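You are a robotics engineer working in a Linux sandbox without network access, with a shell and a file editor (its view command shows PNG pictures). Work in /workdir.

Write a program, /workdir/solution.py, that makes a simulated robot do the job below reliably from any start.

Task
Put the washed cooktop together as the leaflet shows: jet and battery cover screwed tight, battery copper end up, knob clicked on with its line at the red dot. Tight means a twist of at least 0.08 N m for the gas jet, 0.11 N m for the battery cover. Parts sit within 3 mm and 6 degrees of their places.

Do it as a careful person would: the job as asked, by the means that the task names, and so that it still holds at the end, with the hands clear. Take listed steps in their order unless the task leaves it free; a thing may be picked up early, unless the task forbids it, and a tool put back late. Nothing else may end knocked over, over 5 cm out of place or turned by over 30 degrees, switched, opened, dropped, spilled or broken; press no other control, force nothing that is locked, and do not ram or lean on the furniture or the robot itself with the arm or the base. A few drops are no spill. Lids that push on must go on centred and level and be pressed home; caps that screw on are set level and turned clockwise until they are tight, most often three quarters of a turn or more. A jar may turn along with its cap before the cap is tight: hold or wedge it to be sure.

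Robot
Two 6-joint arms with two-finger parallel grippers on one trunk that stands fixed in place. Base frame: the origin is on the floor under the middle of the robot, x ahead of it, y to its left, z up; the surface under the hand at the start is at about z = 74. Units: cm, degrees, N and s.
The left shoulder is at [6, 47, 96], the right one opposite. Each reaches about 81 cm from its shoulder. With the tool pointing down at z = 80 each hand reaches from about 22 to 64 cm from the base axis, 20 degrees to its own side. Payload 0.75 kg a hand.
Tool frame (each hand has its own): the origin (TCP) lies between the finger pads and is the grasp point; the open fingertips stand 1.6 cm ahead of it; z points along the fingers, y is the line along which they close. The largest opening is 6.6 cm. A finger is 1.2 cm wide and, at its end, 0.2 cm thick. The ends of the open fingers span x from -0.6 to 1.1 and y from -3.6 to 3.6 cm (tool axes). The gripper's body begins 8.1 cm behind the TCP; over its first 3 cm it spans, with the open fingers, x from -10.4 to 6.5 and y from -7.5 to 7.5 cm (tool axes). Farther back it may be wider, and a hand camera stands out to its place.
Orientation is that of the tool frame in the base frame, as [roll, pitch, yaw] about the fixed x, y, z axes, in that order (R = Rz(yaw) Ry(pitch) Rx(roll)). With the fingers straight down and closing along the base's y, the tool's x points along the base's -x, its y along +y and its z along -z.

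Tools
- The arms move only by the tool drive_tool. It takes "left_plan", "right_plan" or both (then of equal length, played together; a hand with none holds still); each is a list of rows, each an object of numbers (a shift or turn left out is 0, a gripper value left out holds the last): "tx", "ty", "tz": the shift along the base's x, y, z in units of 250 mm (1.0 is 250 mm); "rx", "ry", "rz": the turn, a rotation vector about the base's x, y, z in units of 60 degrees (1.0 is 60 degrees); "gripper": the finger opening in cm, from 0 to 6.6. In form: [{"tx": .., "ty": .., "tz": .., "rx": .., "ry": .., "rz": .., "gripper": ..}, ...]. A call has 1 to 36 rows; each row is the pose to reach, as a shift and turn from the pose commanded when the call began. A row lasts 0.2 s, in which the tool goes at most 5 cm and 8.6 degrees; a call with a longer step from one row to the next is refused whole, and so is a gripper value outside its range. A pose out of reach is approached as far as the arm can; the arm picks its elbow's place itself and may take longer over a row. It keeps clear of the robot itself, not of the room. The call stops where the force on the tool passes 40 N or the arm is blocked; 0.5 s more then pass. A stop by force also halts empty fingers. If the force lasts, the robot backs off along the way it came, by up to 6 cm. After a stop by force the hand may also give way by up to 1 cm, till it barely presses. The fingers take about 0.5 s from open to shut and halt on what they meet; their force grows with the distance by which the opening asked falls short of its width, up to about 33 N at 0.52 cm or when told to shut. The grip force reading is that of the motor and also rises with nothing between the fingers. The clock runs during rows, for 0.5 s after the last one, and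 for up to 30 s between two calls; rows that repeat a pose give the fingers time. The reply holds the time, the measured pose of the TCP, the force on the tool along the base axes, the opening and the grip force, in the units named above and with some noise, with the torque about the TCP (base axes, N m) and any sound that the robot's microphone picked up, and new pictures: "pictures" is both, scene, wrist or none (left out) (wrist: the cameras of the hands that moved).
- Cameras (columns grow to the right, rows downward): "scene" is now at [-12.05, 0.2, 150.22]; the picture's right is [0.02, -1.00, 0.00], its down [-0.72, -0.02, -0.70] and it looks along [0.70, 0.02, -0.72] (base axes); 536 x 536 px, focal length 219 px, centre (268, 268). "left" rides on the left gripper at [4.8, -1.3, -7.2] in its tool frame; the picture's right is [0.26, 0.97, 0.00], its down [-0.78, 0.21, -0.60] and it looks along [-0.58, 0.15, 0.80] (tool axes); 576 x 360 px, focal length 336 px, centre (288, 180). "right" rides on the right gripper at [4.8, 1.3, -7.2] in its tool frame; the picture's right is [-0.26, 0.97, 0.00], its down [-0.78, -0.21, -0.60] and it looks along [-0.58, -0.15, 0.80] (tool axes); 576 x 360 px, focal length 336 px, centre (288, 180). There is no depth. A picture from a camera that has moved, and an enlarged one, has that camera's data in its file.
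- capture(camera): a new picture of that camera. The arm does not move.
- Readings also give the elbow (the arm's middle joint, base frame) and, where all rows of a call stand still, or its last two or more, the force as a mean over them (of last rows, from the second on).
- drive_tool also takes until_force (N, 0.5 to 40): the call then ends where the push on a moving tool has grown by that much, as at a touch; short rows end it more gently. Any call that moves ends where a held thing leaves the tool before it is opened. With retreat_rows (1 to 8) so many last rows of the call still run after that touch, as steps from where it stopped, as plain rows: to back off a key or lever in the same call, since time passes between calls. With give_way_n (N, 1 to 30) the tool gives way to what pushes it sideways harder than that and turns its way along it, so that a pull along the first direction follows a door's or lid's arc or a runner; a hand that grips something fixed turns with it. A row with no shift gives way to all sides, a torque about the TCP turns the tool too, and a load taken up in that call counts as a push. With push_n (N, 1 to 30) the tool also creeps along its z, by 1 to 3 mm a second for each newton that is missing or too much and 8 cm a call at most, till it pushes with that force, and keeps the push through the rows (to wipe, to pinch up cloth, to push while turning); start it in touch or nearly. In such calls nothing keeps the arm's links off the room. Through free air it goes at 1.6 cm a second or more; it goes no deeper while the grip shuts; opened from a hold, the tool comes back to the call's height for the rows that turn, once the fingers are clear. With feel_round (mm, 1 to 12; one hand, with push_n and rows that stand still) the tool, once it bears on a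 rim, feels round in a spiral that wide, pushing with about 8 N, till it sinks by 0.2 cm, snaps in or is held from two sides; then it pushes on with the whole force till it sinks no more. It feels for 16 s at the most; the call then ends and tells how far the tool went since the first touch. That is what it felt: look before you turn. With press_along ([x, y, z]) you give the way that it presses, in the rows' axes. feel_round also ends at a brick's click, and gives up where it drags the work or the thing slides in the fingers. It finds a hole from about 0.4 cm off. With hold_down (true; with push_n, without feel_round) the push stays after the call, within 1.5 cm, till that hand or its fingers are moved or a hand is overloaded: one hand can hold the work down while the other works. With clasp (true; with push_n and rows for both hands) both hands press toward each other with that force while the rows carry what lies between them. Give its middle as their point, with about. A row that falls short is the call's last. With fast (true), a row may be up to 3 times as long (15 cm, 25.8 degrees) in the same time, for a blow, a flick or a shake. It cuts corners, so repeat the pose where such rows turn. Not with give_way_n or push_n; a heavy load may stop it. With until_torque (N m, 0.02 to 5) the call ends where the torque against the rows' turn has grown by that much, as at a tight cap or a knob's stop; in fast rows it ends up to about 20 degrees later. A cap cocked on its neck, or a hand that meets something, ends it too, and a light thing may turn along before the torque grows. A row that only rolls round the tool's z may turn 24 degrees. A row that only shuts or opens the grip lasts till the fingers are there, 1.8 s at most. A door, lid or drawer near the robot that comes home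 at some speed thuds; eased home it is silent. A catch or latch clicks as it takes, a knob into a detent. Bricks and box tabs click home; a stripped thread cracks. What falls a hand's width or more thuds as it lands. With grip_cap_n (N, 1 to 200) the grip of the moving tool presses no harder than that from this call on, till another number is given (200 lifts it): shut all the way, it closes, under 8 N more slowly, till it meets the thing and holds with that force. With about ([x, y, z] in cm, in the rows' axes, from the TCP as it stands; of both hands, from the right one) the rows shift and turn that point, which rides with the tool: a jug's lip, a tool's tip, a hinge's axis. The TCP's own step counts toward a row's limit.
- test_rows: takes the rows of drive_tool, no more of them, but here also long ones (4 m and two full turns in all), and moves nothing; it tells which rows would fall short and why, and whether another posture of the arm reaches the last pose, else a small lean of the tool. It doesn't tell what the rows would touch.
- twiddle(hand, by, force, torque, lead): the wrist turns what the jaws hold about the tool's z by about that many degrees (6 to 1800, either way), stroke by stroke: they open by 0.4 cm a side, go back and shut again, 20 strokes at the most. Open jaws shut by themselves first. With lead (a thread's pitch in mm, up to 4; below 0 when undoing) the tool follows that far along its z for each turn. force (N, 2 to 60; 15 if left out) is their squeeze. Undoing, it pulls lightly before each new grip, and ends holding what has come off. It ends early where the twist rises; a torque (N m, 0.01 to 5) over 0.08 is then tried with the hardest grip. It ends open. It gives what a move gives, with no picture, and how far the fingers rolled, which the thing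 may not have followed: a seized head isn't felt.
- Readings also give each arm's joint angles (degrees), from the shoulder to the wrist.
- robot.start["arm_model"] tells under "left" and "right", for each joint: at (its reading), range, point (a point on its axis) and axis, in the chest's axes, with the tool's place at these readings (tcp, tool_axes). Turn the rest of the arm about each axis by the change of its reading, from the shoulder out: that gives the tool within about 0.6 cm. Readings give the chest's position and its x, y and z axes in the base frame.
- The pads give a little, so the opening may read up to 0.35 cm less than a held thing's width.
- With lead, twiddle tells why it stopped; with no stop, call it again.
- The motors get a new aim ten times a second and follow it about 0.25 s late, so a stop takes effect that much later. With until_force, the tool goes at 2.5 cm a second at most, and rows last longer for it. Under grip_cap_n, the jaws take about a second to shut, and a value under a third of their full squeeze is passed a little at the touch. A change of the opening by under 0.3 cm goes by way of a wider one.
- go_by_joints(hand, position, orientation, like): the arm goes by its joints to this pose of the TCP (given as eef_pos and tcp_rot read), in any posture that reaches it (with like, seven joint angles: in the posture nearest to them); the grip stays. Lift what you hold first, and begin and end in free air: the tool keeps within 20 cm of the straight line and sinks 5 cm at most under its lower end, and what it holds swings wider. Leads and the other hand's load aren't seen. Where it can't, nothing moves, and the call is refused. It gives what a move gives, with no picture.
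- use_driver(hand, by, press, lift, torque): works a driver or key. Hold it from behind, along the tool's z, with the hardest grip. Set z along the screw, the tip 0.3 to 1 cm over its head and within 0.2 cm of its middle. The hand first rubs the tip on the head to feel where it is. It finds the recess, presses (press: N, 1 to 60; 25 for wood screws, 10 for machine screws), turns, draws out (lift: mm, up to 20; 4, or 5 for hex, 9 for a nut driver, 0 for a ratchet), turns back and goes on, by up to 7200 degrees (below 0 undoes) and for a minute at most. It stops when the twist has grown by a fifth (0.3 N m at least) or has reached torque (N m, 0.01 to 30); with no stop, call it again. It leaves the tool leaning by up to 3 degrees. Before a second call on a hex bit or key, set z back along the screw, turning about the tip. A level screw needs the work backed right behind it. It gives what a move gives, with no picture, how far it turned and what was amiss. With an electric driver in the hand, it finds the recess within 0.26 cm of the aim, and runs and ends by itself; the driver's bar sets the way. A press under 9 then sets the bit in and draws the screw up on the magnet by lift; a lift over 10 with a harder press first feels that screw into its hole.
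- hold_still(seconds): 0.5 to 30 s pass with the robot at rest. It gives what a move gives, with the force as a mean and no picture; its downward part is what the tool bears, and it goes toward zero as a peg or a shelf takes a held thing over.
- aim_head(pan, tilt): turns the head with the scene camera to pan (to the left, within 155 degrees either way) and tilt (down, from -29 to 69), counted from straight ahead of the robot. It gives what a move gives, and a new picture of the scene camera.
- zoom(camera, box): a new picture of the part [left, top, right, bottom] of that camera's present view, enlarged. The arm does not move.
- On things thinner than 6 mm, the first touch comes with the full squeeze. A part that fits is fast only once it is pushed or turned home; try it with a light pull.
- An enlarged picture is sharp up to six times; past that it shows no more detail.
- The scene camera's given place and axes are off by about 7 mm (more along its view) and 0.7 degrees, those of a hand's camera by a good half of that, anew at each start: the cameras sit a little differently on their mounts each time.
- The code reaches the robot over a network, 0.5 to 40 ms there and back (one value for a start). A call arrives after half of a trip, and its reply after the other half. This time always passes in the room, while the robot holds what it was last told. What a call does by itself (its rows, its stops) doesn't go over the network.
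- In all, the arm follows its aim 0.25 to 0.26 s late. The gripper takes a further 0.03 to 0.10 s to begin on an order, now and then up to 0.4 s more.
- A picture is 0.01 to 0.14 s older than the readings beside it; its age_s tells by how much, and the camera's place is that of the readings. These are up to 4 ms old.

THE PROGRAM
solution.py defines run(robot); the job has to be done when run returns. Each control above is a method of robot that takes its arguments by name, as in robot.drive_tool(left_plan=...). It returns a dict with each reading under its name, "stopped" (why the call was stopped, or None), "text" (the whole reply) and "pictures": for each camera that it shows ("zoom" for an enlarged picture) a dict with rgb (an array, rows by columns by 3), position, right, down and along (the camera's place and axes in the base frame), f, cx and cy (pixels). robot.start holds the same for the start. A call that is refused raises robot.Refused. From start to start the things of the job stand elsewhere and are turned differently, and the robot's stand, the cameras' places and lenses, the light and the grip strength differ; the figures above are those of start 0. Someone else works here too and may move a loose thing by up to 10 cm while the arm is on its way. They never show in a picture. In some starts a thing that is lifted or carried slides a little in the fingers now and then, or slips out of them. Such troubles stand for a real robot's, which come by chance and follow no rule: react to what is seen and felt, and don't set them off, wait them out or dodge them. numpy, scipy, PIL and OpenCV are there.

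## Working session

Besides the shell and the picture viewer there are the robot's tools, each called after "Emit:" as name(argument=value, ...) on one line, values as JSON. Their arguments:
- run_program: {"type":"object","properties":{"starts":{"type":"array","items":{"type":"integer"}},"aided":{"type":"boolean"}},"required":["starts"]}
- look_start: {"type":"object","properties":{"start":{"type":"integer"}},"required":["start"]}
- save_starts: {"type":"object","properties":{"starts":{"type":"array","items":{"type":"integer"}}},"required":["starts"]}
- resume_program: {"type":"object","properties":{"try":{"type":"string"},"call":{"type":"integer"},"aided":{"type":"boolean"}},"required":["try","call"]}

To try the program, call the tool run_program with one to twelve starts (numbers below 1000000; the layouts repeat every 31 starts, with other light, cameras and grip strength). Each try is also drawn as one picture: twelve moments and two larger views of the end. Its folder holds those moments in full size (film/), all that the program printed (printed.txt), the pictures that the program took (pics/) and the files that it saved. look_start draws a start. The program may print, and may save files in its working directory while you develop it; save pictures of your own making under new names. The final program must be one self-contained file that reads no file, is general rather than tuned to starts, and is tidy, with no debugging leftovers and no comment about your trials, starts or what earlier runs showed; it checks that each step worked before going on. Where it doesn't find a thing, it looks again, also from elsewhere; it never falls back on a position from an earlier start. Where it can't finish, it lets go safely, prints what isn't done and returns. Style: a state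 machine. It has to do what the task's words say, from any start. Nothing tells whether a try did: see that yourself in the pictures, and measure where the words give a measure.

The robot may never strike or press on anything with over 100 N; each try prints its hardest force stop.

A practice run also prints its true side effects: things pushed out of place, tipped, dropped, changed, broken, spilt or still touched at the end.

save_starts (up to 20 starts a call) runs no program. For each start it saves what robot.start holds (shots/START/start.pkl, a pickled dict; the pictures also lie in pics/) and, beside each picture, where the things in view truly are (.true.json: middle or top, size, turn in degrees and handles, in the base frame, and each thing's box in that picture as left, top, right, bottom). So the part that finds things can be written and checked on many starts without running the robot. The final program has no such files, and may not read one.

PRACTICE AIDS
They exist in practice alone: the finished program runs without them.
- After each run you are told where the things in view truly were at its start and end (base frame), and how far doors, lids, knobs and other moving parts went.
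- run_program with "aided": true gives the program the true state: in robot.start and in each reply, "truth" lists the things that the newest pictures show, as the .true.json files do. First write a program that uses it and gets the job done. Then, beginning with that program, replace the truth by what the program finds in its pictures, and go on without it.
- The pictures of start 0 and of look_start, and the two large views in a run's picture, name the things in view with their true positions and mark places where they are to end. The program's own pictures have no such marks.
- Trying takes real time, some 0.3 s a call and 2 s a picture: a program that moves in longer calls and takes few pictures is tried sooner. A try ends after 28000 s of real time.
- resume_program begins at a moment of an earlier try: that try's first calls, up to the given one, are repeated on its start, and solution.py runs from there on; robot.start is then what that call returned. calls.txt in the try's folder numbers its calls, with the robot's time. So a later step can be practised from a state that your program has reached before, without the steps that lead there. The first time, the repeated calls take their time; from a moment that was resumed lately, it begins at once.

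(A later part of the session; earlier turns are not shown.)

```bash
cd /workdir && cat src/i_job.py
```

```text
# ---------------------------------------------------------------- looking from a hand

def vantage(arm, thing, space, blockers, eyes):
    """A posture from which an arm sees a thing well, and from another side than some eyes do."""
    points, ranked = thing.probes[::len(thing.probes) // 40 + 1], []
    rays = [unit(thing.centre - eye) for eye in eyes]
    for way in product((-60, -30, 0, 30, 60), (-25, -10, 5, 20, 35, 50), (0, -60, 60), (19, 25, 31)):
        T = viewpoint(arm, thing.centre, *way)
        cost = strain(arm, T)
        if cost < np.inf:
            q, eye = arm.joints_for(T), (T @ arm.mount)[:3, 3]
            apart = min([norm(np.cross(ray, unit(thing.centre - eye))) for ray in rays], default=0)
            trip = norm((q - arm.q) * JOINT_SWEEP)
            steep = max(unit(eye - thing.centre)[2] - 0.5, 0) if eyes else 0
            ranked.append((0.2 * cost + way[3] / 90 + trip / 300 + steep - min(apart, 0.8), q, eye))
    best = (np.inf, None)
    for cost, q, eye in sorted(ranked, key=lambda entry: entry[0]):
        if cost < best[0]:
            cost += 1.5 * hidden(eye, points, blockers).mean()
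        if cost < best[0]:
            bodies = arm.fingers(arm.tool_at(q)) + arm.body(q)[:2]
            best = (cost, q) if all(space.gap(body, 3) > 2.5 for body in bodies) else best
    return best[1]


def in_hand(views, part, tool, others):
    """A held part as the views show it, where it may have slid or swung between the fingers."""
    pinch = tool @ shift(PAD_MIDDLE, 0, 0.8)
    spread = (0.4, 0.15, 0.4, 4, 8, 3)
    found = snap(views, [part], others, (0.4, 0.2, 0.4), spread, pinch, 0.2)
    if found[1] < CLEAR + 0.04:
        swung = [part.at(pinch @ turn(1, angle) @ inverse(pinch) @ part.pose) for angle in steps(48, 6)]
        found = max(found, snap(views, swung, others, (1.5, 0.25, 1.5), spread, pinch, 0.25),
                    key=lambda match: match[1])
    return found


def misplacement(part, place):
    """How far a part is from a place: sideways, upwards, and by what angle."""
    place = uprighted(part.pose, place) if part.shape.round else place
    error = difference(part.pose, place)
    return norm(error[:2]), error[2], norm(error[3:])


# ---------------------------------------------------------------- the job

class State(Enum):
    CALIBRATE = auto()
    SURVEY = auto()
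    CHOOSE = auto()
    PICK = auto()
    CARRY = auto()
    HAND_OVER = auto()
    PUT_DOWN = auto()
    ALIGN = auto()
    INSERT = auto()
    SCREW = auto()
    CLICK = auto()
    CHECK = auto()
    RECOVER = auto()
    FINISH = auto()


class Job:
    """The state machine. Each state is the method of its name, and returns the next state."""

    def __init__(self, robot):
        self.rig = Rig(robot)
        picture = robot.start["pictures"]["scene"]
        self.head, self.head_steel = given_place(picture), None
        self.head_lens = {key: picture[key] for key in ("f", "cx", "cy")}
        self.scene, self.planner = None, None
        self.todo = list(STEPS)
        self.part = None        # the loose part that is being fetched
        self.berth = None       # the arm, hold and pose of the grasp in progress
        self.load = None        # the held part, in the tool's frame
        self.troubles = 0

    def run(self):
        state = State.CALIBRATE
        while state:
            try:
                state = getattr(self, state.name.lower())()
            except Trouble as trouble:
                print(f"{state.name.lower()}: {trouble}")
                self.troubles += 1
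                state = State.RECOVER if self.troubles < 8 else State.FINISH if self.troubles < 10 else None

    @property
    def step(self):
        return self.todo[0]

    @property
    def arm(self):
        return self.berth.arm

    @property
    def held(self):
        return self.load.at(self.arm.tool @ self.load.pose)

    # ------------------------------------------------------------ moving and looking

    def robot_body(self, arms=None):
        return [body for arm in arms or self.rig.arms for body in arm.fingers() + arm.body()]

    def space_for(self, arm):
        held = [self.held] if self.load and arm is not self.arm else []
        return Space(self.scene.things + self.robot_body([self.rig.other(arm)]) + held)

    def go(self, arm, q, opening=None):
        load = self.load if self.load and arm is self.arm else None
        width = max(arm.opening, opening or 0)
        arm.travel(self.space_for(arm).route(arm, q, width, load), opening)

    def park(self, arm):
        if np.abs(arm.q - arm.parked).max() > 4:
            self.go(arm, arm.parked)

    def head_view(self, target, radius):
        return self.rig.look("scene", self.head_lens, lambda: self.head, self.head_steel, target, radius)

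    def watch(self, arm, thing, eyes, radius):
        """A view of a thing by a free hand, which goes to where it sees well; none if it cannot."""
        blockers = self.scene.without(thing) + self.robot_body([self.rig.other(arm)])
        q = vantage(arm, thing, self.space_for(arm), blockers, eyes)
        if q is None:
            return []
        self.go(arm, q)
        return [arm.look(thing.centre, radius)]

    def second_looks(self, part, count):
        """Views of a part by the working hand and by the other one, set right by the cooktop."""
        radius, other = part.shape.radius + 3, self.rig.other(self.arm)
        views, hands = [self.arm.look()], [self.robot_body()]
        for _ in range(count):
            views += self.watch(other, part, [view.eye for view in views], radius)
            hands.append(self.robot_body())
        if not count:
            views.append(other.look(part.centre, radius))
        for view, hand in zip(views, hands + hands):
            register(view, self.scene.cooktop, self.scene.fitted + [part] + hand, part.centre)
        return views

    # ------------------------------------------------------------ states

    def calibrate(self):
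        """Finds the cooktop, and learns each arm's errors by looking at it from many postures."""
        for arm in self.rig.arms:
            arm.travel([arm.parked])
        view = self.head_view(np.array([48, -2, 81]), 26)
        fit = find_on_level(view, COOKTOP, shift(50, 0, TABLE_TOP + PLATE_HEIGHT), (16, 14), steps(9, 3))
        self.scene, sightings = Scene(fit.pose), []
        raised = np.array([0, -7, 0, 0, 0, 0])
        for arm in self.rig.arms:
            colours = []
            for way in CALIBRATION_VIEWS:
                q = arm.joints_for(viewpoint(arm, apply(self.scene.cooktop.pose, [-6, 0, 0]), *way))
                if not allowed(q):
                    continue
                arm.travel([arm.q + raised, q + raised, q])
                seen = arm.look()
                found = line_up(seen, self.scene.cooktop, arm.fingers(), 10 if len(colours) < 3 else 5,
                                (3, 3, 3, 5, 5, 5))
                if found.agreement > 0.6:
                    weights = np.linalg.cholesky(found.information + 1e-6 * np.eye(6)).T
                    sightings.append(Sighting(arm, arm.q, inverse(seen.place) @ found.pose, weights))
                    colours.append(plate_colour(seen, found.pose, arm.fingers()))
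                    self.scene = Scene(calibrate(self.rig.arms, sightings, fit.pose)[0])
            arm.travel([arm.q + raised, arm.parked])
            if len(colours) < 4:
                raise Trouble(f"the {arm.side} hand does not find the cooktop")
            arm.steel = np.median(colours, 0)
        found = line_up(view, self.scene.cooktop, [], 2.5, np.ones(6))
        self.head = self.scene.cooktop.pose @ inverse(found.pose) @ self.head
        self.head_steel = plate_colour(view, found.pose, [])
        return State.SURVEY

    def missing(self):
        shapes = [step.shape for step in self.todo]
        for part in self.scene.loose:
            if part.shape in shapes:
                shapes.remove(part.shape)
        return shapes

    def survey(self):
        """Finds all loose parts: with the head, then with the hands, then in any position."""
        scene = self.scene
        for arm in self.rig.arms:
            self.park(arm)
        wide, *views = [self.head_view(apply(scene.cooktop.pose, (x, y, -6)), radius) for x, y, radius in
                        ((5, 0, 70), (-4, 34, 28), (-7, -35, 24), (14, -34, 24), (0, 0, 26))]
        scene.loose = []
        scene.find_furniture(wide, *views[:2])
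        scene.find_racked(views[1])
        looks = [(views, self.robot_body())]
        scene.find_parts(views, self.missing(), looks[0][1])
        for arm, x, y in [(arm, *at) for at in ((-6, 24), (-6, 42), (12, 42), (12, 24))
                          for arm in self.rig.arms[::-1]]:
            if self.missing():
                spot = Thing(GUARD, scene.cooktop.pose @ shift(x, y * arm.outward, -PLATE_HEIGHT + 3))
                looks.append((self.watch(arm, spot, [self.head[:3, 3]], None), self.robot_body()))
                if looks[-1][0]:
                    scene.find_parts(looks[-1][0], self.missing(), looks[-1][1])
        for least, (views, robot_body) in product((CLEAR, LIKELY), looks):
            if views:
                scene.find_parts(views, self.missing(), robot_body, True, least)
        return State.CHOOSE

    def choose(self):
        """Takes the part for the next step that is easiest to fetch, and looks at it closely."""
        if not self.todo:
            return State.FINISH
        scene = self.scene
        parts = [part for part in scene.loose if part.shape is self.step.shape]
        if not parts:
            raise Trouble(f"the {self.step.name} is not to be seen")
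        self.planner = Planner(self.rig, scene, self.step)
        part = min(parts, key=lambda part: self.planner.fetching(part)[0]) if parts[1:] else parts[0]
        arm = self.rig.left if part.centre[1] > 0 else self.rig.right
        self.park(self.rig.other(arm))
        views = []
        for _ in range(2):
            views += self.watch(arm, part, [view.eye for view in views], part.shape.radius + 3)
        guesses = [part]
        if part.shape in (CAP, KNOB):
            floor = np.r_[part.centre[:2], scene.floor(part.centre)]
            rests = [rest for rest in part.shape.rests if tilt(rest) < 40]
            guesses += [guess for rest in rests for guess in resting(part.shape, rest, floor)]
        seen, score = snap(views, guesses, scene.without(part) + arm.fingers(), (1, 1, 0), LYING_LOOSE)
        if score < LIKELY:
            scene.mistaken.append(part)
            raise Trouble(f"the {self.step.name} is not where it was")
        scene.loose[scene.loose.index(part)] = self.part = seen
        self.berth = self.planner.fetching(seen)[1]
        if not self.berth:
            raise Trouble(f"there is no way to take hold of the {self.step.name}")
        return State.PICK

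    def close_in(self, berth, part, others):
        """Brings the open hand to a part, by what its camera shows on the way, and shuts it."""
        arm, relative = berth.arm, inverse(part.pose) @ berth.tool
        back = pose(at=berth.away * BACK_OFF)
        self.go(arm, arm.joints_for(back @ berth.tool), berth.hold.opening)
        arm.settle(back @ berth.tool, within=0.3)
        seen, score = snap([arm.look()], [part], others + arm.fingers(), (0.5, 0.5, 0), (.3, .3, .05, 1, 1, 2))
        if score < LIKELY:
            raise Trouble(f"the {self.step.name} is not where it was")
        goal = (uprighted(part.pose, seen.pose) if part.shape.round else seen.pose) @ relative
        arm.settle(pose(at=berth.away * 1.8) @ goal, within=0.2)
        arm.settle(goal, within=0.1)
        arm.grip(0)
        if abs(arm.opening + 0.15 - berth.hold.pinch.width) > 0.45:
            arm.grip(berth.hold.opening)
            arm.slide(back @ goal)
            raise Trouble(f"the fingers did not get the {self.step.name}")

    def pick(self):
        self.park(self.rig.other(self.arm))
        self.close_in(self.berth, self.part, self.scene.without(self.part))
        self.scene.loose.remove(self.part)
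        self.load = Thing(self.part.shape, inverse(self.berth.hold.tool))
        self.arm.slide(shift(z=self.scene.rise_for(self.part) + 0.5) @ self.arm.tool, 0.5)
        return State.CARRY

    def carry(self):
        """Takes the held part to over its place, or to a change of hold."""
        placing = self.planner.placing(self.arm, self.berth.hold)
        if not placing or placing.cost > self.planner.endings[0].cost + HAND_OVER + 1.5:
            self.meeting = self.planner.passing([replace(self.berth, cost=0)])
            if self.meeting and (not placing or self.meeting.cost < placing.cost):
                return State.HAND_OVER
        if not placing:
            return State.PUT_DOWN
        self.berth = placing
        self.park(self.rig.other(self.arm))
        over = shift(z=self.step.hover - self.step.let_go) @ placing.tool
        self.go(self.arm, self.arm.joints_for(shift(z=1.8) @ over))
        self.arm.settle(shift(z=0.6) @ over, within=0.3)
        return State.ALIGN

    def hand_over(self):
        giving, taking = self.meeting.giving, self.meeting.taking
        self.park(taking.arm)
        self.go(giving.arm, giving.arm.joints_for(giving.tool))
        giving.arm.settle(giving.tool, within=0.3)
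        self.go(taking.arm, taking.arm.joints_for(taking.tool @ shift(z=-8)), taking.hold.opening)
        self.measure_load([arm.look() for arm in self.rig.arms])
        part = self.held
        planned = taking.tool @ inverse(taking.hold.tool)
        place = uprighted(planned, part.pose) if part.shape.round else part.pose
        taking = replace(taking, tool=place @ taking.hold.tool)
        self.close_in(taking, part, self.robot_body([giving.arm]))
        giving.arm.grip(giving.hold.opening)
        self.berth, self.load = taking, Thing(part.shape, inverse(taking.hold.tool))
        giving.arm.slide(giving.arm.tool @ shift(z=-6))
        return State.CARRY

    def measure_load(self, views):
        if self.arm.opening < self.berth.hold.pinch.width - 0.7:
            self.load = None
            raise Trouble(f"the {self.step.name} has slipped out")
        part, score = in_hand(views, self.held, self.arm.tool, self.scene.things + self.robot_body())
        if score < LIKELY:
            raise Trouble(f"the {self.step.name} is not to be seen in the hand")
        place = uprighted(self.held.pose, part.pose) if part.shape.round else part.pose
        self.load = part.at(inverse(self.arm.tool) @ place)
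        self.berth = replace(self.berth, hold=replace(self.berth.hold, tool=inverse(self.load.pose)))

    def goal(self, height):
        """The pose that the held part is to have at a height over its place."""
        place = self.scene.place_of(self.step) @ shift(z=height)
        return uprighted(self.held.pose, place) if self.step.shape.round else place

    def align(self):
        """Measures where the held part is over its place, and sets it straight."""
        for looks in (2, 0, 0):
            self.measure_load(self.second_looks(self.held, looks))
            aside, _, angle = misplacement(self.held, self.goal(0))
            tool = self.goal(self.step.let_go) @ self.berth.hold.tool
            q = self.arm.joints_for(tool)
            if not allowed(q) or self.planner.space.room(self.arm, q, self.berth.hold.opening) < 0.4:
                self.troubles += 1
                return State.CARRY
            self.arm.settle(self.goal(self.step.hover), self.load.pose, 0.06)
            if aside < 0.4 and angle < 3:
                break
        return State.INSERT

    def insert(self):
        step, arm = self.step, self.arm
        above = arm.lower(self.goal(step.let_go), self.load.pose)
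        if step.fastening:
            return State.SCREW if step.fastening == "screw" else State.CLICK
        if above > 0.3:
            arm.slide(shift(z=step.hover - above) @ arm.tool, 0.4)
            self.troubles += 1
            if self.troubles < 6:
                return State.ALIGN
            raise Trouble(f"the {step.name} does not go in")
        return State.CHECK

    def release(self):
        """Opens the hand and backs away; returns the part where it was left."""
        arm, part = self.arm, self.held
        arm.follow([arm.q])
        arm.grip(self.berth.hold.opening)
        self.load = None
        arm.slide(pose(at=self.berth.away * (BACK_OFF + 0.5)) @ arm.tool)
        return part

    def check(self):
        """Lets go, and measures whether the part sits in its place."""
        scene, place = self.scene, self.goal(0)
        left = self.release()
        views = self.second_looks(left.at(place), 0)
        part, score = snap(views, [left, left.at(place)], scene.things + self.robot_body(),
                           (0.3, 0.3, 0.6), (0.3, 0.3, 0.4, 4, 4, 4), step=0.15)
        aside, above, angle = misplacement(part, place)
        if score < LIKELY:
            raise Trouble(f"the {self.step.name} is not to be seen in its place")
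        if aside > 0.25 or above > 0.2 or angle > 5:
            scene.loose.append(part)
            self.troubles += 1
            return State.CHOOSE
        scene.fitted.append(part)
        self.todo.pop(0)
        self.troubles = 0
        return State.CHOOSE

    def screw(self):
        return State.CHECK

    def click(self):
        return State.CHECK

    def put_down(self):
        _, part, berth = self.planner.putting_down(self.arm, self.berth.hold)
        if not part:
            _, part, berth = self.planner.putting_down(self.arm, self.berth.hold, useful=False)
        if not part:
            raise Trouble(f"there is no place to put the {self.step.name} down")
        self.berth, arm = berth, self.arm
        self.park(self.rig.other(arm))
        self.go(arm, arm.joints_for(shift(z=3) @ berth.tool))
        self.measure_load([arm.look()])
        place = uprighted(self.held.pose, part.pose) if part.shape.round else part.pose
        arm.settle(shift(z=1.5) @ place, self.load.pose, 0.2)
        arm.lower(place, self.load.pose, give=0.6)
        self.scene.loose.append(self.release())
        return State.CHOOSE

    def recover(self):
        if self.load and self.arm.opening > self.berth.hold.pinch.width - 0.7:
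            return State.CARRY
        self.load = None
        return State.SURVEY if self.head_steel is not None else State.CALIBRATE

    def finish(self):
        for arm in self.rig.arms:
            self.park(arm)
        if self.todo:
            print("Not done:", ", ".join(step.name for step in self.todo))


def run(robot):
    Job(robot).run()
```

```bash
cd /workdir && cat src/e_arm.py exp/x1.py exp/trace.py
```

```text
# ---------------------------------------------------------------- arms

JOINT_LOW = np.array([-170, -98, 30, -168, 12, -168])
JOINT_HIGH = np.array([170, 69.8, 165, 168, 121, 168])
JOINT_PLAY = np.array([0.08, 0.80, 0.22, 0.16, 0.16, 0.16])   # a joint trails its command by this
JOINT_SAG = np.array([0, -1.0, -0.4, 0, 0, 0])                # and rests this far beyond it
JOINT_SWEEP = np.array([1.0, 1.0, 0.7, 0.3, 0.35, 0.15])      # cm that the hand moves for a degree
WIDEST = 6.6


class Trouble(Exception):
    """A step did not go as it should."""


class Chain:
    """The kinematics of an arm, as its motors reckon them."""

    def __init__(self, model, chest):
        points = np.array(model["point"])
        self.shoulder = points[1] + chest
        self.upper, self.fore = norm(points[3] - points[1]), norm(points[5] - points[3])
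        self.hand = norm(np.array(model["tcp"]) - points[5])
        self.crook = np.degrees(np.arccos(np.clip(self.fore / self.upper, 0, 1)))

    def links(self, q):
        """The poses of the upper arm, the forearm and the tool, each with z along it."""
        upper = pose(at=self.shoulder) @ turn(2, q[0]) @ turn(1, q[1] + self.crook)
        fore = upper @ shift(z=self.upper) @ turn(1, q[2] - self.crook)
        tool = fore @ shift(z=self.fore) @ turn(2, q[3]) @ turn(1, q[4]) @ turn(2, q[5])
        return upper, fore, tool @ shift(z=self.hand)

    def tool(self, q):
        return self.links(q)[2]

    def joints(self, T):
        wrist = T[:3, 3] - self.hand * T[:3, 2] - self.shoulder
        a, b = self.upper, self.fore
        bend = np.arccos(np.clip((wrist @ wrist - a * a - b * b) / (2 * a * b), -1, 1))
        drop = np.arctan2(norm(wrist[:2]), wrist[2]) - np.arctan2(b * np.sin(bend), a + b * np.cos(bend))
        swing, drop, bend = heading(wrist), np.degrees(drop), np.degrees(bend)
        M = (turn(2, swing) @ turn(1, drop + bend)).T @ T
        rest = np.arctan2(M[1, 2], M[0, 2]), np.arccos(min(M[2, 2], 1)), np.arctan2(M[2, 1], -M[2, 0])
        return np.r_[swing, drop - self.crook, bend + self.crook, np.degrees(rest)]


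def allowed(q):
    return bool(((q >= JOINT_LOW) & (q <= JOINT_HIGH)).all())


class Arm:
    """One arm with its hand and camera. Its poses are true ones, by way of its calibration."""

    def __init__(self, rig, side):
        self.rig, self.side = rig, side
        self.outward = 1 if side == "left" else -1
        self.chain = Chain(rig.reply["arm_model"][side], np.array(rig.reply["chest position"]))
        self.palm = palm_shape(-self.outward)
        picture = rig.reply["pictures"][side]
        self.given_mount = inverse(self.read_pose()) @ given_place(picture)
        self.lens = {key: picture[key] for key in ("f", "cx", "cy")}
        self.lag = np.zeros(6)
        self.steel = None
        self.set_errors(np.zeros(18))
        self.parked = self.joints_for(shift(30, 46 * self.outward, 104) @ leaning(0, 10))

    def set_errors(self, errors):
        """Takes on errors of the joints' zeros, of the camera's mount and of the arm's footing."""
        at = pose(at=self.chain.shoulder)
        self.zeros, self.mount = errors[:6], self.given_mount @ from_twist(errors[6:12])
        self.footing = at @ from_twist(errors[12:]) @ inverse(at)

    def reading(self, name):
        return self.rig.reply[f"{self.side}_{name}"]

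    def read_pose(self):
        turned = Rotation.from_euler("xyz", self.reading("tcp_rot"), degrees=True)
        return pose(turned.as_matrix(), self.reading("eef_pos"))

    @property
    def q(self):
        return self.chain.joints(self.read_pose())

    @property
    def opening(self):
        return float(np.clip(self.reading("grip_width"), 0, WIDEST))

    @property
    def tool(self):
        return self.tool_at(self.q)

    def tool_at(self, q):
        return self.footing @ self.chain.tool(q + self.zeros)

    def joints_for(self, T):
        return self.chain.joints(inverse(self.footing) @ T) - self.zeros

    def reaches(self, T):
        return allowed(self.joints_for(T))

    def fingers(self, T=None, opening=None):
        T = self.tool if T is None else T
        opening = round(self.opening if opening is None else opening, 2)
        return [Thing(finger_shape(opening), T), Thing(knuckle_shape(opening), T)]

    def body(self, q=None):
        """The arm and its hand as things, but for the fingers."""
        upper, fore, tool = self.chain.links((self.q if q is None else q) + self.zeros)
        return [Thing(shape, self.footing @ T)
                for shape, T in ((self.palm, tool), (LINK, fore), (LINK, upper))]

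    def send(self, shifts, **options):
        """Plays rows, each a shift and turn from the present command, and maybe an opening."""
        scale = dict(tx=25, ty=25, tz=25, rx=60, ry=60, rz=60, gripper=1)
        rows = [{key: float(value / scale[key]) for key, value in zip(scale, row)} for row in shifts]
        return self.rig.call("drive_tool", **{f"{self.side}_plan": rows}, **options)

    def follow(self, path, opening=None, pushing=False, **options):
        """Leads the joints along at most 34 postures, taking up their play on the way.

        With `pushing`, the command stays as far ahead of the arm as it has got by now.
        """
        start = last = self.q
        command = self.chain.tool(start + self.lag + JOINT_SAG)
        lag, rows = self.lag if pushing else np.clip(self.lag, -1.25 * JOINT_PLAY, 1.25 * JOINT_PLAY), []
        for q in path:
            moving = np.abs(q - last) > 0.06
            taken_up = np.sign(q - last) * JOINT_PLAY
            lag = np.where(moving & ((taken_up - lag) * taken_up > 0), taken_up, lag)
            last = np.where(moving, q, last)
            row = difference(self.chain.tool(q + lag + JOINT_SAG), command)
            rows.append(row if opening is None else np.r_[row, opening])
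        reply = self.send(rows + rows[-1:], **options)
        self.lag = path[-1] + lag - self.q
        if reply["stopped"] or not pushing:
            self.lag = np.clip(self.lag, -1.25 * JOINT_PLAY, 1.25 * JOINT_PLAY)
        return reply["stopped"]

    def free_move(self, path, opening=None):
        stopped = self.follow(path, opening)
        if stopped:
            raise Trouble(f"the {self.side} arm was stopped: {stopped}")

    def travel(self, postures, opening=None):
        """Goes through some postures in free air, gathering and losing speed gently."""
        postures = np.array([self.q, *postures])
        fine = np.concatenate([np.linspace(a, b, 8, endpoint=False)
                               for a, b in zip(postures, postures[1:])] + [postures[-1:]])
        tools = [self.chain.tool(q) for q in fine]
        moves = [difference(a, b) for a, b in zip(tools, tools[1:])]
        costs = [max(norm(move[:3]) / 2.8, norm(move[3:]) / 6.0, np.abs(dq).max() / 8.0, 1e-6)
                 for move, dq in zip(moves, np.diff(fine, axis=0))]
        total = np.r_[0, np.cumsum(costs)]
        count = int(total[-1]) + 3
        speeds = np.minimum(np.minimum(np.arange(1, count + 1), np.arange(count, 0, -1)), 2.5)
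        marks = np.cumsum(speeds) / speeds.sum() * total[-1]
        path = np.array([np.interp(marks, total, joint) for joint in fine.T]).T
        for piece in np.array_split(path, -(-count // 34)):
            self.free_move(piece, opening)

    def slide(self, goal, step=0.7):
        """Takes the tool straight to a pose nearby."""
        start = self.tool
        move = difference(goal, start)
        count = min(int(max(norm(move[:3]) / step, norm(move[3:]) / 3)) + 1, 34)
        self.free_move([self.joints_for(displaced(start, move * (k + 1) / count)) for k in range(count)])

    def nudge(self, goal, tip, gains=(0.8, 0.8, 0.9), pushing=False):
        """One move that brings a frame which rides on the tool nearer to its goal.

        The wrist does as much of it as it can, since it has less play than shoulder and elbow.
        """
        q, here = self.q, self.tool @ tip
        weights = 1 / np.array([0.03, 0.03, 0.06, 1, 1, 1])
        slopes = np.array([difference(self.tool_at(q + dq) @ tip, here) for dq in np.eye(6) / 100]).T * 100
        wanted = np.r_[difference(goal, here) * np.r_[gains, 0.7, 0.7, 0.7] * weights, np.zeros(6)]
        for shoulder in (3, 1000):
            system = np.r_[slopes * weights[:, None], np.diag([0, shoulder, 2, 0, 0, 0])]
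            dq = np.linalg.lstsq(system, wanted, rcond=None)[0]
            if dq[1] * self.lag[1] > 0 or abs(dq[1]) > 0.17:
                break
        stopped = self.follow([q + dq], pushing=pushing)
        if stopped:
            raise Trouble(f"the {self.side} arm was stopped: {stopped}")

    def settle(self, goal, tip=np.eye(4), within=0.08):
        """Corrects the arm's sag and play till a frame that rides on the tool is at its goal."""
        if norm(difference(goal, self.tool @ tip) / (0.8, 0.8, 0.8, 4, 4, 4)) > 1:
            self.slide(goal @ inverse(tip))
        for attempt in range(8):
            error = difference(goal, self.tool @ tip) / within / (1, 1, 2, 25, 25, 25)
            if norm(error) < 1 + 0.1 * attempt:
                break
            self.nudge(goal, tip)

    def lower(self, goal, tip, step=0.3, give=0.9):
        """Lowers a frame that rides on the tool to its goal, till the arm falls short by `give`.

        Returns how far over the goal it stays.
        """
        short, above = 0.0, (self.tool @ tip)[2, 3] - goal[2, 3]
        while above > 0.06 and short < give:
            down = min(above + 0.03, step) if short < 0.15 else 0.25
            self.nudge(shift(z=above - down) @ goal, tip, (0.6, 0.6, 1), pushing=True)
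            above, before = (self.tool @ tip)[2, 3] - goal[2, 3], above
            short = 0.0 if before - above > 0.5 * down else short + down - (before - above)
        return above

    def grip(self, opening, force=200):
        self.send([[0, 0, 0, 0, 0, 0, opening]] * 2, grip_cap_n=force)

    def look(self, target=None, radius=None):
        """A picture of the hand's camera, enlarged round a target if there is one."""
        return self.rig.look(self.side, self.lens, lambda: self.tool @ self.mount, self.steel,
                             target, radius)


class Rig:
    """The robot, and the newest readings that it gave."""

    def __init__(self, robot):
        self.robot, self.reply = robot, dict(robot.start)
        self.left, self.right = Arm(self, "left"), Arm(self, "right")
        self.arms = (self.left, self.right)

    def other(self, arm):
        return self.left if arm is self.right else self.right

    def call(self, control, **arguments):
        try:
            reply = getattr(self.robot, control)(**arguments)
        except self.robot.Refused as refusal:
            raise Trouble(f"the robot refused: {refusal}")
        self.reply.update(reply)
        return reply

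    def look(self, camera, lens, place, steel, target=None, radius=None):
        if target is not None:
            p = apply(inverse(place()), target)
            middle = np.array([lens["cx"], lens["cy"]])
            share = max(lens["f"] * radius * norm(p) / p[2] ** 2 / middle[1], 1 / 6)
            if p[2] > 0 and share < 0.9:
                half = middle * share
                at = np.clip(middle + lens["f"] * p[:2] / p[2], half, 2 * middle - half)
                box = [round(float(edge), 2) for edge in np.r_[at - half, at + half]]
                picture = self.call("zoom", camera=camera, box=box)["pictures"]["zoom"]
                return View(picture, place(), steel)
        picture = self.call("capture", camera=camera)["pictures"][camera]
        return View(picture, place(), steel)
STEPS[:]=[STEPS[0]]+STEPS[11:]
def _truth(self,key):
    self.rig.other(self.arm).look(); return [{k:v for k,v in t.items() if k not in('size','box','name','foot_top_z')} for t in self.rig.reply.get('truth',[]) if key in t['name']]
def _screw(self):
    arm,step=self.arm,self.step; axis=pose(at=self.held.pose[:3,3]); start=arm.tool; S=self.berth.stroke; key=step.name.split()[-1]
    LOG('stroke',S,_truth(self,key))
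    for k in range(int(700/S)):
        T0=arm.tool; tq0=np.array(arm.reading('ft_torque'))
        angles=np.linspace(0,S,int(S/5)+1)[1:]
        st=arm.follow([arm.joints_for(axis@turn(2,-a)@inverse(axis)@start) for a in angles],pushing=True,until_torque=0.16)
        d=difference(arm.tool,T0); LOG('  turned',d[5],'off',self.held.pose[:3,3]-self.scene.place_of(step)[:3,3],'tq',tq0,np.array(arm.reading('ft_torque')),'F',np.array(arm.reading('force')),_truth(self,key))
        if st: LOG(self.rig.reply['text'][:600])
        if st and k>1 and abs(d[5])<20: break
        here=arm.tool; arm.follow([arm.q]); arm.grip(self.berth.hold.opening); start=shift(z=here[2,3]-start[2,3])@start
        arm.free_move([arm.joints_for(axis@turn(2,-a)@inverse(axis)@start) for a in np.linspace(-d[5],0,int(S/7)+2)[1:]])
        arm.settle(start,within=.1); arm.grip(0); arm.lower(shift(z=-1)@self.held.pose,self.load.pose,give=.5)
    return State.CHECK
def _click(self):
    arm=self.arm; g=self.goal(0)
    for k in range(12):
        arm.nudge(shift(z=self.held.pose[2,3]-g[2,3]-.4)@g,self.load.pose,(.3,.3,1),pushing=True)
        if 'click' in self.rig.reply['text'].lower(): LOG(self.rig.reply['text'][:700],list(self.rig.reply)); break
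    LOG(_truth(self,'knob'))
    return State.CHECK
Job.screw=_screw; Job.click=_click
_mis=misplacement
def misplacement(part,place):
    r=_mis(part,place); LOG('  misplacement',np.array(r))
    return (0,0,0) if _J['state']=='check' else r
STEPS[1].let_go=.3
_J['dump']=1
trace_states()


import time as _time, pickle as _pickle, traceback as _tb, os as _os
np.set_printoptions(precision=2,suppress=True,linewidth=220)
_J={}; _F=open('trace.txt','w') if __name__!='__dev__' else None
_NM={id(v):k.lower() for k,v in list(globals().items()) if isinstance(v,Shape)}
def LOG(*a):
    j=_J.get('j'); print('%6.1f'%(j.rig.reply['time'] if j else 0),*[round(float(x),2) if isinstance(x,float) else x for x in a],file=_F,flush=True)
def _draw(view,things,others=()):
    im=(255*(np.clip(view.rgb,0,255)/255.)**.7).astype(np.uint8)
    for i,t in enumerate(things):
        P,_=outline(view,t,[o for o in list(things)+list(others) if o is not t],120)
        for p in view.project(P): im[max(int(p[1])-1,0):int(p[1])+1,int(p[0])]=((0,255,0),(255,0,255),(0,255,255))[min(i,2)]
    return im
def SAVE(tag,views,things,others=()):
    _J['n']=_J.get('n',0)+1; name='o%03d_%s.jpg'%(_J['n'],tag)
    ims=[_draw(v,things,others) for v in views]; ims=[cv2.resize(i,(i.shape[1]*360//i.shape[0],360)) for i in ims]
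    if ims: cv2.imwrite(name,np.hstack(ims)[...,::-1],[cv2.IMWRITE_JPEG_QUALITY,88])
    return name
_snap=snap
def snap(views,guesses,others,*a,**k):
    r=_snap(views,guesses,others,*a,**k); j=_J['j']
    if _J.get('state') not in('survey',):
        t=r[0]; nm=SAVE(_J['state']+'_'+_NM[id(t.shape)],views,[t,j.scene.cooktop],others); g=guesses[0]
        LOG('  snap',nm,'score',r[1],'moved',difference(uprighted(g.pose,t.pose) if t.shape.round else t.pose,g.pose),'at',t.centre,'tilt',tilt(t.pose))
        if _J.get('dump'): _pickle.dump(dict(views=[dict(rgb=v.rgb.astype(np.uint8),f=v.f,cx=v.middle[0],cy=v.middle[1],place=v.place,steel=v.steel) for v in views],guesses=[g.pose for g in guesses],shape=_NM[id(t.shape)],found=t.pose,W=j.scene.cooktop.pose,things=[(_NM[id(o.shape)],o.pose) for o in others if id(o.shape) in _NM],hands=[(a.side,a.tool,a.opening,a.q) for a in j.rig.arms]),open(nm[:-4]+'.pkl','wb'))
    return r
_register=register
def register(view,*a):
    p=view.place; r=_register(view,*a); D=view.place@inverse(p); LOG('  reg',r,apply(D,a[2])-a[2]); return r
def _wrap(cls,name,after):
    f=getattr(cls,name)
    def g(self,*a,**k):
        t=self.rig.reply['time']; r=f(self,*a,**k); after(self,r,self.rig.reply['time']-t,*a,**k); return r
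    setattr(cls,name,g)
def _settled(s,r,dt,goal,tip=np.eye(4),within=.08):
    if within<.15: LOG('  settle',s.side,difference(s.tool@tip,goal),'dt',dt)
_wrap(Arm,'settle',_settled)
_wrap(Arm,'grip',lambda s,r,dt,o,*a,**k:LOG('  grip',s.side,o,'->',s.reading('grip_width'),s.reading('finger_force'),s.rig.reply.get('sound') or ''))
def _nudged(s,r,dt,goal,tip,gains=None,pushing=False):
    if pushing: j=_J['j']; LOG('   push',difference(s.tool@tip,goal),'h',(s.tool@tip)[2,3]-j.scene.place_of(j.step)[2,3],'F',np.array(s.reading('force')),s.rig.reply.get('sound') or '')
_wrap(Arm,'nudge',_nudged)
def _called(self,control,**k):
    r=_call(self,control,**k)
    if r.get('stopped'): LOG('  STOP',r['stopped'])
    for l in r['text'].split('\n'):
        if 'sound' in l.lower() or 'heard' in l.lower(): LOG('  SOUND',l)
    return r
_call=Rig.call; Rig.call=_called
def _state(name):
    f=getattr(Job,name)
    def g(self):
        _J['j']=self; _J['state']=name; t=_time.process_time()
        b=self.berth; LOG(name.upper(),self.todo[0].name if self.todo else '',*(['%s pinch%d lean%d az%d cost%.1f'%(b.arm.side,PINCHES[b.hold.shape].index(b.hold.pinch),180-tilt(b.tool),heading(b.tool[:,2]),b.cost)] if b and name in('pick','align') else []))
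        try: r=f(self)
        except Trouble as e: LOG('TROUBLE',e); raise
        if name=='survey': LOG('  found',[(_NM[id(p.shape)],p.centre.round(1).tolist(),int(tilt(p.pose))) for p in self.scene.loose],'missing',[_NM[id(s)] for s in self.missing()],'furn',[(_NM[id(p.shape)],p.pose[:2,3].round(1).tolist()) for p in self.scene.trays+self.scene.furniture[2:]])
        if name=='calibrate': LOG('  W',to_twist(self.scene.cooktop.pose))
        if _time.process_time()-t>8: LOG('  cpu',_time.process_time()-t)
        return r
    setattr(Job,name,g)
def trace_states():
    for s in State: _state(s.name.lower())
```

```bash
cd /workdir && cat src/a_math.py src/b_shapes.py src/c_models.py
```

```text
"""Puts the single-burner cooktop together as its leaflet shows.

Lengths are in cm and angles in degrees. A pose is a 4x4 matrix in the base frame.
"""
from dataclasses import dataclass, replace
from enum import Enum, auto
from functools import cached_property, lru_cache
from itertools import product

import cv2
import numpy as np
from scipy.optimize import least_squares
from scipy.spatial import ConvexHull
from scipy.spatial.transform import Rotation

UP = np.array([0.0, 0.0, 1.0])


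# ---------------------------------------------------------------- poses

def pose(rotation=None, at=(0, 0, 0)):
    T = np.eye(4)
    if rotation is not None:
        T[:3, :3] = rotation
    T[:3, 3] = at
    return T


def shift(x=0.0, y=0.0, z=0.0):
    return pose(at=(x, y, z))


def turn(axis, degrees):
    """A turn about the x, y or z axis (0, 1 or 2)."""
    i, j = (axis + 1) % 3, (axis + 2) % 3
    c, s = np.cos(np.radians(degrees)), np.sin(np.radians(degrees))
    T = np.eye(4)
    T[i, i], T[i, j], T[j, i], T[j, j] = c, -s, s, c
    return T


def inverse(T):
    return pose(T[:3, :3].T, -T[:3, :3].T @ T[:3, 3])


def apply(T, points):
    return np.asarray(points, float) @ T[:3, :3].T + T[:3, 3]


def from_twist(x):
    """The pose for a shift and a rotation vector."""
    return pose(Rotation.from_rotvec(x[3:], degrees=True).as_matrix(), x[:3])


def to_twist(T):
    return np.r_[T[:3, 3], Rotation.from_matrix(T[:3, :3]).as_rotvec(degrees=True)]


def difference(a, b):
    """The shift and turn, along the base's axes, that lead from pose b to pose a."""
    return to_twist(pose(a[:3, :3] @ b[:3, :3].T, a[:3, 3] - b[:3, 3]))


def displaced(T, x):
    """T shifted and turned about its own origin, along the base's axes."""
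    return pose(from_twist(x)[:3, :3] @ T[:3, :3], T[:3, 3] + x[:3])


def norm(v):
    return np.linalg.norm(v, axis=-1)


def unit(v):
    return v / np.maximum(norm(v), 1e-12)[..., None]


def wrapped(degrees):
    return (degrees + 180) % 360 - 180


def heading(v):
    return np.degrees(np.arctan2(v[1], v[0]))


def tilt(T):
    return np.degrees(np.arccos(np.clip(T[2, 2], -1, 1)))


def leaning(azimuth, lean):
    """The tool pointing down, its fingertips swung out by `lean` towards `azimuth`."""
    return turn(2, azimuth) @ turn(1, 180 - lean)


def corners(xs, ys, zs):
    return np.array(list(product(xs, ys, zs)), float)


def steps(reach, step):
    """Even steps from -reach to reach, with zero among them."""
    count = int(np.ceil(reach / step - 1e-9))
    return np.linspace(-reach, reach, 2 * count + 1)


def uprighted(T, like):
    """The pose `like`, turned about its own z to where it is nearest to T."""
    M = inverse(like) @ T
    return like @ turn(2, heading([M[0, 0] + M[1, 1], M[1, 0] - M[0, 1]]))


# ---------------------------------------------------------------- shapes

class Swept:
    """A solid: a profile of (radius, height) corners swept round the z axis or a rectangle."""

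    def __init__(self, colour, profile, at=np.eye(4), sides=32, core=(0, 0)):
        self.colour, self.back, self.square = colour, inverse(at), sides == 4
        self.profile, self.core = np.array(profile, float), np.array(core, float)
        angles = (np.arange(sides) + 0.5) * 2 * np.pi / sides
        rays = np.c_[np.cos(angles), np.sin(angles)]
        rays = np.sign(rays) if self.square else rays * (1 + 3.3 / sides ** 2)
        rings = [np.c_[np.sign(rays) * core + max(r, 1e-4) * rays, np.full(sides, z)]
                 for r, z in profile]
        self.vertices = apply(at, np.concatenate(rings))
        a = np.arange(len(self.vertices)).reshape(-1, sides)
        b, d = np.roll(a, -1, 1), np.roll(a, -1, 0)
        c = np.roll(b, -1, 0)
        self.faces = np.concatenate([np.stack(f, -1).reshape(-1, 3) for f in ((a, b, c), (a, c, d))])

    def distance(self, points):
        p = apply(self.back, points)
        beyond = np.abs(p[:, :2]) - self.core
        radius = beyond.max(1) if self.square else norm(np.maximum(beyond, 0))
        to = np.c_[radius + 1e-6, p[:, 2]][:, None] - self.profile
        side = np.roll(self.profile, -1, 0) - self.profile
        along = np.clip((to * side).sum(2) / (side * side).sum(1), 0, 1)
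        gap = norm(to - along[..., None] * side).min(1)
        spans = (to[..., 1] < 0) != (to[..., 1] < side[:, 1])
        left = (side[:, 0] * to[..., 1] - side[:, 1] * to[..., 0]) * side[:, 1] > 0
        return np.where((spans & left).sum(1) % 2 == 1, -gap, gap)


class Hull:
    """The convex solid that some points span."""

    def __init__(self, colour, points):
        hull = ConvexHull(points)
        self.colour, self.vertices, self.planes = colour, hull.points, hull.equations
        a, b, c = self.vertices[hull.simplices.T]
        outward = (np.cross(b - a, c - a) * self.planes[:, :3]).sum(1) > 0
        self.faces = np.where(outward[:, None], hull.simplices, hull.simplices[:, ::-1])

    def distance(self, points):
        return (points @ self.planes[:, :3].T + self.planes[:, 3]).max(1)


def block(colour, xs, ys, zs):
    return Hull(colour, corners(xs, ys, zs))


def rod(colour, radius, bottom, top, at=np.eye(4), sides=32):
    return Swept(colour, [(0, bottom), (radius, bottom), (radius, top), (0, top)], at, sides)


def tube(colour, inner, outer, bottom, top, at=np.eye(4), sides=32, core=(0, 0)):
    profile = [(inner, bottom), (outer, bottom), (outer, top), (inner, top)]
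    return Swept(colour, profile, at, sides, core)


class Shape:
    """Solids joined into one body, as a mesh to match with pictures and as a volume to avoid."""

    def __init__(self, *solids):
        self.solids = solids
        self.vertices = np.concatenate([s.vertices for s in solids])
        firsts = np.cumsum([0] + [len(s.vertices) for s in solids])
        self.faces = np.concatenate([s.faces + first for s, first in zip(solids, firsts)])
        self.colours = np.concatenate([[s.colour] * len(s.faces) for s in solids])
        a, b, c = self.vertices[self.faces.T]
        self.areas, self.normals = norm(np.cross(b - a, c - a)) / 2, unit(np.cross(b - a, c - a))
        self.triangles = self.vertices[self.faces[self.areas > 1e-3]]
        self.boxes = np.array([[s.vertices.min(0), s.vertices.max(0)] for s in solids])
        self.centre = (self.vertices.min(0) + self.vertices.max(0)) / 2
        self.radius = norm(self.vertices - self.centre).max()

    @cached_property
    def edges(self):
        """The two ends and the two faces of each edge, and whether it is sharp."""
        ends = np.sort(self.faces[:, [0, 1, 1, 2, 2, 0]].reshape(-1, 2))
        order = np.lexsort(ends.T)
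        ends, faces = ends[order[::2]], (order // 3).reshape(-1, 2)
        flatness = (self.normals[faces[:, 0]] * self.normals[faces[:, 1]]).sum(1)
        keep = (flatness < 0.99999) & (norm(np.subtract(*self.vertices[ends.T])) > 2e-3)
        return self.vertices[ends[keep]], faces[keep], flatness[keep] < 0.88

    @cached_property
    def skin(self):
        """Points spread over the surface, more densely on rare colours, and the face of each."""
        count = np.arange(400) + 0.5
        shares = self.areas / np.array([self.areas[self.colours == c].sum() for c in self.colours]) ** 0.4
        faces = np.searchsorted(np.cumsum(shares), count / len(count) * shares.sum())
        u, v = np.sqrt(count * 0.7549 % 1)[:, None], (count * 0.5698 % 1)[:, None]
        a, b, c = self.vertices[self.faces[faces].T]
        return a * (1 - u) + b * u * (1 - v) + c * u * v, faces

    @cached_property
    def probes(self):
        """Surface points that stand for the body in tests for room."""
        points = np.r_[self.vertices, self.skin[0]]
        cells = np.round(points / max(self.radius / 7, 0.3))
        return points[np.unique(cells, axis=0, return_index=True)[1]]

    @cached_property
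    def round(self):
        return all(isinstance(s, Swept) and not s.core.any() for s in self.solids)

    @cached_property
    def rests(self):
        """The poses in which the body can lie on the level z = 0, but for a turn about z."""
        weight = self.vertices[self.faces].mean(1).T @ self.areas / self.areas.sum()
        planes, rests = ConvexHull(self.vertices).equations, [np.eye(4)]
        heights = -planes[:, 3] - planes[:, :3] @ weight
        for plane, height in sorted(zip(planes, heights), key=lambda pair: pair[1]):
            down, apart = plane[:3], np.arccos(np.clip(planes[:, :3] @ plane[:3], -1, 1))
            if heights[apart < np.radians(14)].min() < height - 0.01:
                continue
            if (planes @ np.r_[weight + height * down, 1]).max() > 1e-4:
                continue
            if self.round:
                down = np.array([norm(down[:2]), 0, down[2]])
            if all(rest[2, :3] @ down > -0.95 for rest in rests):
                turned = Rotation.align_vectors([-UP], [down])[0].as_matrix()
                rests.append(pose(turned, (0, 0, -plane[3])))
        return rests

    def distance(self, points, far):
        """How far each point is outside the body; `far` stands for anything farther."""
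        gaps = np.full(len(points), float(far))
        for solid, (low, high) in zip(self.solids, self.boxes):
            near = ((points > low - far) & (points < high + far)).all(1)
            if near.any():
                gaps[near] = np.minimum(gaps[near], solid.distance(points[near]))
        return gaps


@dataclass(eq=False, frozen=True)
class Thing:
    shape: Shape
    pose: np.ndarray

    @cached_property
    def centre(self):
        return apply(self.pose, self.shape.centre)

    @cached_property
    def probes(self):
        return apply(self.pose, self.shape.probes)

    def at(self, T):
        return Thing(self.shape, T)


def gaps_to(things, points, far=2.5):
    """How far each point is from the nearest of the things, up to `far`."""
    gaps = np.full(len(points), float(far))
    for thing in things:
        near = norm(points - thing.centre) < thing.shape.radius + far
        if near.any():
            inside = apply(inverse(thing.pose), points[near])
            gaps[near] = np.minimum(gaps[near], thing.shape.distance(inside, far))
    return gaps


def hidden(eye, points, things):
    """Which of the points the things hide from the eye."""
    lengths, blocked = norm(points - eye), np.zeros(len(points), bool)
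    for thing in things:
        back = inverse(thing.pose)
        rays, origin = unit(points - eye) @ back[:3, :3].T, apply(back, eye)
        to = thing.shape.centre - origin
        passing = norm(to - np.clip(rays @ to, 0, lengths)[:, None] * rays)
        near = np.flatnonzero((passing < thing.shape.radius) & ~blocked)
        if not len(near):
            continue
        a, b, c = (thing.shape.triangles - origin).transpose(1, 0, 2)
        normal = np.cross(b - a, c - a)
        depth = (normal * a).sum(1)
        a, b, c, normal, depth = (v[depth < 0] for v in (a, b, c, normal, depth))
        rays = rays[near]
        i, j = np.nonzero((rays @ np.cross(a, b).T <= 0) & (rays @ np.cross(b, c).T <= 0))
        inside = (rays[i] * np.cross(c, a)[j]).sum(1) <= 0
        before = depth[j] > (rays[i] * normal[j]).sum(1) * (lengths[near[i]] - 0.04)
        blocked[near[i[inside & before]]] = True
    return blocked


# ---------------------------------------------------------------- the things of the job

TABLE_TOP, TRAY_FLOOR, PLATE_HEIGHT = 74.0, 0.4, 6.8

# The cooktop's frame lies on its plate, in the middle of the burner, with x towards the back.
STEM, RED_DOT, WELL = shift(-14, -6.8), shift(-11.2, -6.8), shift(-14.3, 7.2)
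SOCKETS = [turn(2, 72 * k) @ shift(9.4) @ turn(2, 180) for k in range(5)]
COOKTOP = Shape(
    block("grey", (-18.5, 11.5), (-12.5, 12.5), (-2.8, 0)),
    Swept("white", [(2.12, 0.01), (2.62, 0.01), (2.62, 0.7), (2.24, 0.7), (2.12, 0.58)]),
    rod("brass", 0.3, 0.01, 0.8, sides=12),
    rod("brass", 0.3, 0.01, 1.35, STEM, sides=12),
    rod("red", 0.35, 0, 0.012, RED_DOT, sides=12),
    tube("dark", 0.8, 1.05, 0.01, 1.0, WELL),
    *[tube("dark", 0.62, 0.92, 0.01, 1.8, at, sides=4, core=(0.3, 0)) for at in SOCKETS])
COOKTOP_FOOT = Shape(block("red", (-17.5, 10.5), (-11.5, 11.5), (-PLATE_HEIGHT, -2.8)))

# Each part's frame lies in the middle of its foot, with z up when it is in its place.
JET = Shape(Swept("brass", [(0, 0), (0.86, 0), (0.86, 1.6), (0, 2.0)], sides=24))
GUARD = Shape(Swept("dark", [(2.76, 0), (6.8, 0), (7.2, 1.7), (7.0, 1.7), (6.6, 0.2), (2.76, 0.2)],
                    sides=48))
CUP = Shape(Swept("white", [(1.3, 0), (2.02, 0), (2.02, 2.3), (2.9, 2.3), (2.9, 3.2), (2.02, 3.2),
                            (2.02, 3.68), (1.9, 3.8), (1.42, 3.8), (1.3, 3.68)]))
RING = Shape(tube("brass", 2.13, 2.9, 0, 1.4))
CROWN = Shape(Swept("brass", [(0.6, 0), (1.15, 0), (1.15, 0.8), (1.7, 0.8), (1.7, 3.0), (0.6, 3.0)]))
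CAP = Shape(Swept("dark", [(0, 0), (0.48, 0), (0.48, 0.7), (1.9, 0.7), (1.9, 1.6), (1.1, 1.74),
                           (0, 1.8)]))
SUPPORT = Shape(
    block("dark", (-0.78, 0.78), (-0.5, 0.5), (0, 8.4)),
    Hull("dark", np.r_[corners([0.78], (-0.5, 0.5), (6.2, 8.4)),
                       corners([5.4], (-0.5, 0.5), (7.5, 8.3))]))
BATTERY = Shape(rod("blue", 0.7, 0, 3.3, sides=24), rod("copper", 0.7, 3.3, 4.88, sides=24),
                rod("grey", 0.27, 4.88, 5.0, sides=12))
KNOB = Shape(rod("dark", 2.1, 0, 0.7), block("dark", (-1.95, 1.95), (-0.575, 0.575), (0.71, 2.8)),
             block("white", (0.5, 1.93), (-0.16, 0.16), (2.801, 2.815)))
COVER = Shape(Swept("dark", [(0, 0), (1.48, 0), (1.48, 2.46), (1.34, 2.6), (0, 2.6)]))

TRAY_RIM = Swept("cream", [(1.7, 0), (2.1, 0), (2.3, 1.6), (2.0, 1.6), (1.7, TRAY_FLOOR)],
                 core=(13.7, 13.2))
TRAY_BOTTOM = Hull("cream", [(*corner[:2] * 1.01, z) for corner in TRAY_RIM.vertices[:32]
                             for z in (0.01, TRAY_FLOOR)])
RACK_SLOTS = [shift(-10.5 + 6 * (k % 3), 4.5 - 13 * (k // 3), TRAY_FLOOR) @ turn(2, 90)
              for k in range(5)]
TRAY = Shape(TRAY_RIM, TRAY_BOTTOM)
RACK_TRAY = Shape(TRAY_RIM, TRAY_BOTTOM,
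                  tube("grey", 0.85, 1.3, TRAY_FLOOR, 2.3, shift(2.4, -8.4), sides=16),
                  tube("grey", 0.6, 1.25, TRAY_FLOOR, 1.5, shift(9.6, 9.0), sides=16),
                  *[tube("grey", 0.62, 0.92, 0, 3.0, at, sides=4, core=(0.3, 0)) for at in RACK_SLOTS])
LEAFLET = Shape(Hull("paper", np.r_[corners((0, 0.3), (-21.2, 21.2), [0]),
                                    corners((15.6, 15.9), (-21.2, 21.2), [25.8])]))
TABLE = Shape(block("wood", (15, 130), (-100, 100), (-5, 0)))
TABLE_EDGE = Shape(block("wood", (-35, 35), (0, 3), (-0.01, 0)))
WALL = Shape(block("grey", (-90, 70), (-10, 0), (0, 90)))


# ---------------------------------------------------------------- the robot's own shape

def finger_section(z, opening, side):
    """The four corners of a finger at a place along the tool's z."""
    part = (1.6 - z) / 5.8
    xs = (-0.133 - 2.07 * part, 0.856 + 1.16 * part)
    ys = np.array([0.573 * part, 0.165 + 2.57 * part]) + opening / 2
    return corners(xs, side * ys, [z])


@lru_cache(maxsize=None)
def finger_shape(opening):
    return Shape(*[Hull("dark", np.r_[finger_section(1.6, opening, side),
                                      finger_section(-4.2, opening, side)]) for side in (-1, 1)])


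@lru_cache(maxsize=None)
def knuckle_shape(opening):
    ys = np.array([0.3, 3.0]) + opening / 2
    return Shape(*[Hull("dark", np.r_[finger_section(-3.4, opening, side),
                                      corners((-2.8, 2.8), side * ys, (-5.4, -8.1))])
                   for side in (-1, 1)])


@lru_cache(maxsize=None)
def palm_shape(camera_side):
    """The gripper's rail and motor, the hand camera, and the bracket opposite to it."""
    return Shape(block("dark", (-3.1, 3.1), (-7.5, 7.5), (-11, -8.1)),
                 block("dark", (-3.2, 3.2), (-3.2, 3.2), (-22, -11)),
                 block("dark", (4.2, 6.6), np.array([-1.2, 1.2]) + 1.4 * camera_side, (-9.4, -7.3)),
                 block("dark", (-10.4, -3), (-2.3, 2.3), (-15, -9.3)))


LINK = Shape(rod("dark", 4.5, -2, 32, sides=8))
TRUNK = Shape(block("dark", (-30, 19), (-62, 62), (60, 83.5)),
              *[rod("dark", 9, 83, 101, shift(6, y), sides=12) for y in (-47, 47)])


# ---------------------------------------------------------------- the leaflet's steps

@dataclass(eq=False)
class Step:
    name: str
    shape: Shape
    place: np.ndarray       # on the cooktop
    entry: float            # the height over its place at which the part meets what takes it
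    fastening: str = None
    let_go: float = 0.1     # the height over its place at which the fingers leave it

    @property
    def hover(self):
        return self.entry + 0.7


STEPS = [
    Step("gas jet", JET, shift(), 0.8, "screw"),
    Step("drip guard", GUARD, shift(), 1.8),
    Step("burner cup", CUP, shift(), 1.8),
    Step("flame ring", RING, shift(z=3.2), 0.6),
    Step("burner crown", CROWN, shift(z=3.0), 1.6),
    Step("burner cap", CAP, shift(z=5.3), 0.7),
    *[Step(f"pan support {k + 1}", SUPPORT, SOCKETS[k], 1.8) for k in (0, 1, 4, 2, 3)],
    Step("battery", BATTERY, WELL @ shift(z=-2.5), 3.5, let_go=0.5),
    Step("knob", KNOB, STEM, 1.35, "click"),
    Step("battery cover", COVER, WELL, 2.5, "screw"),
]
```

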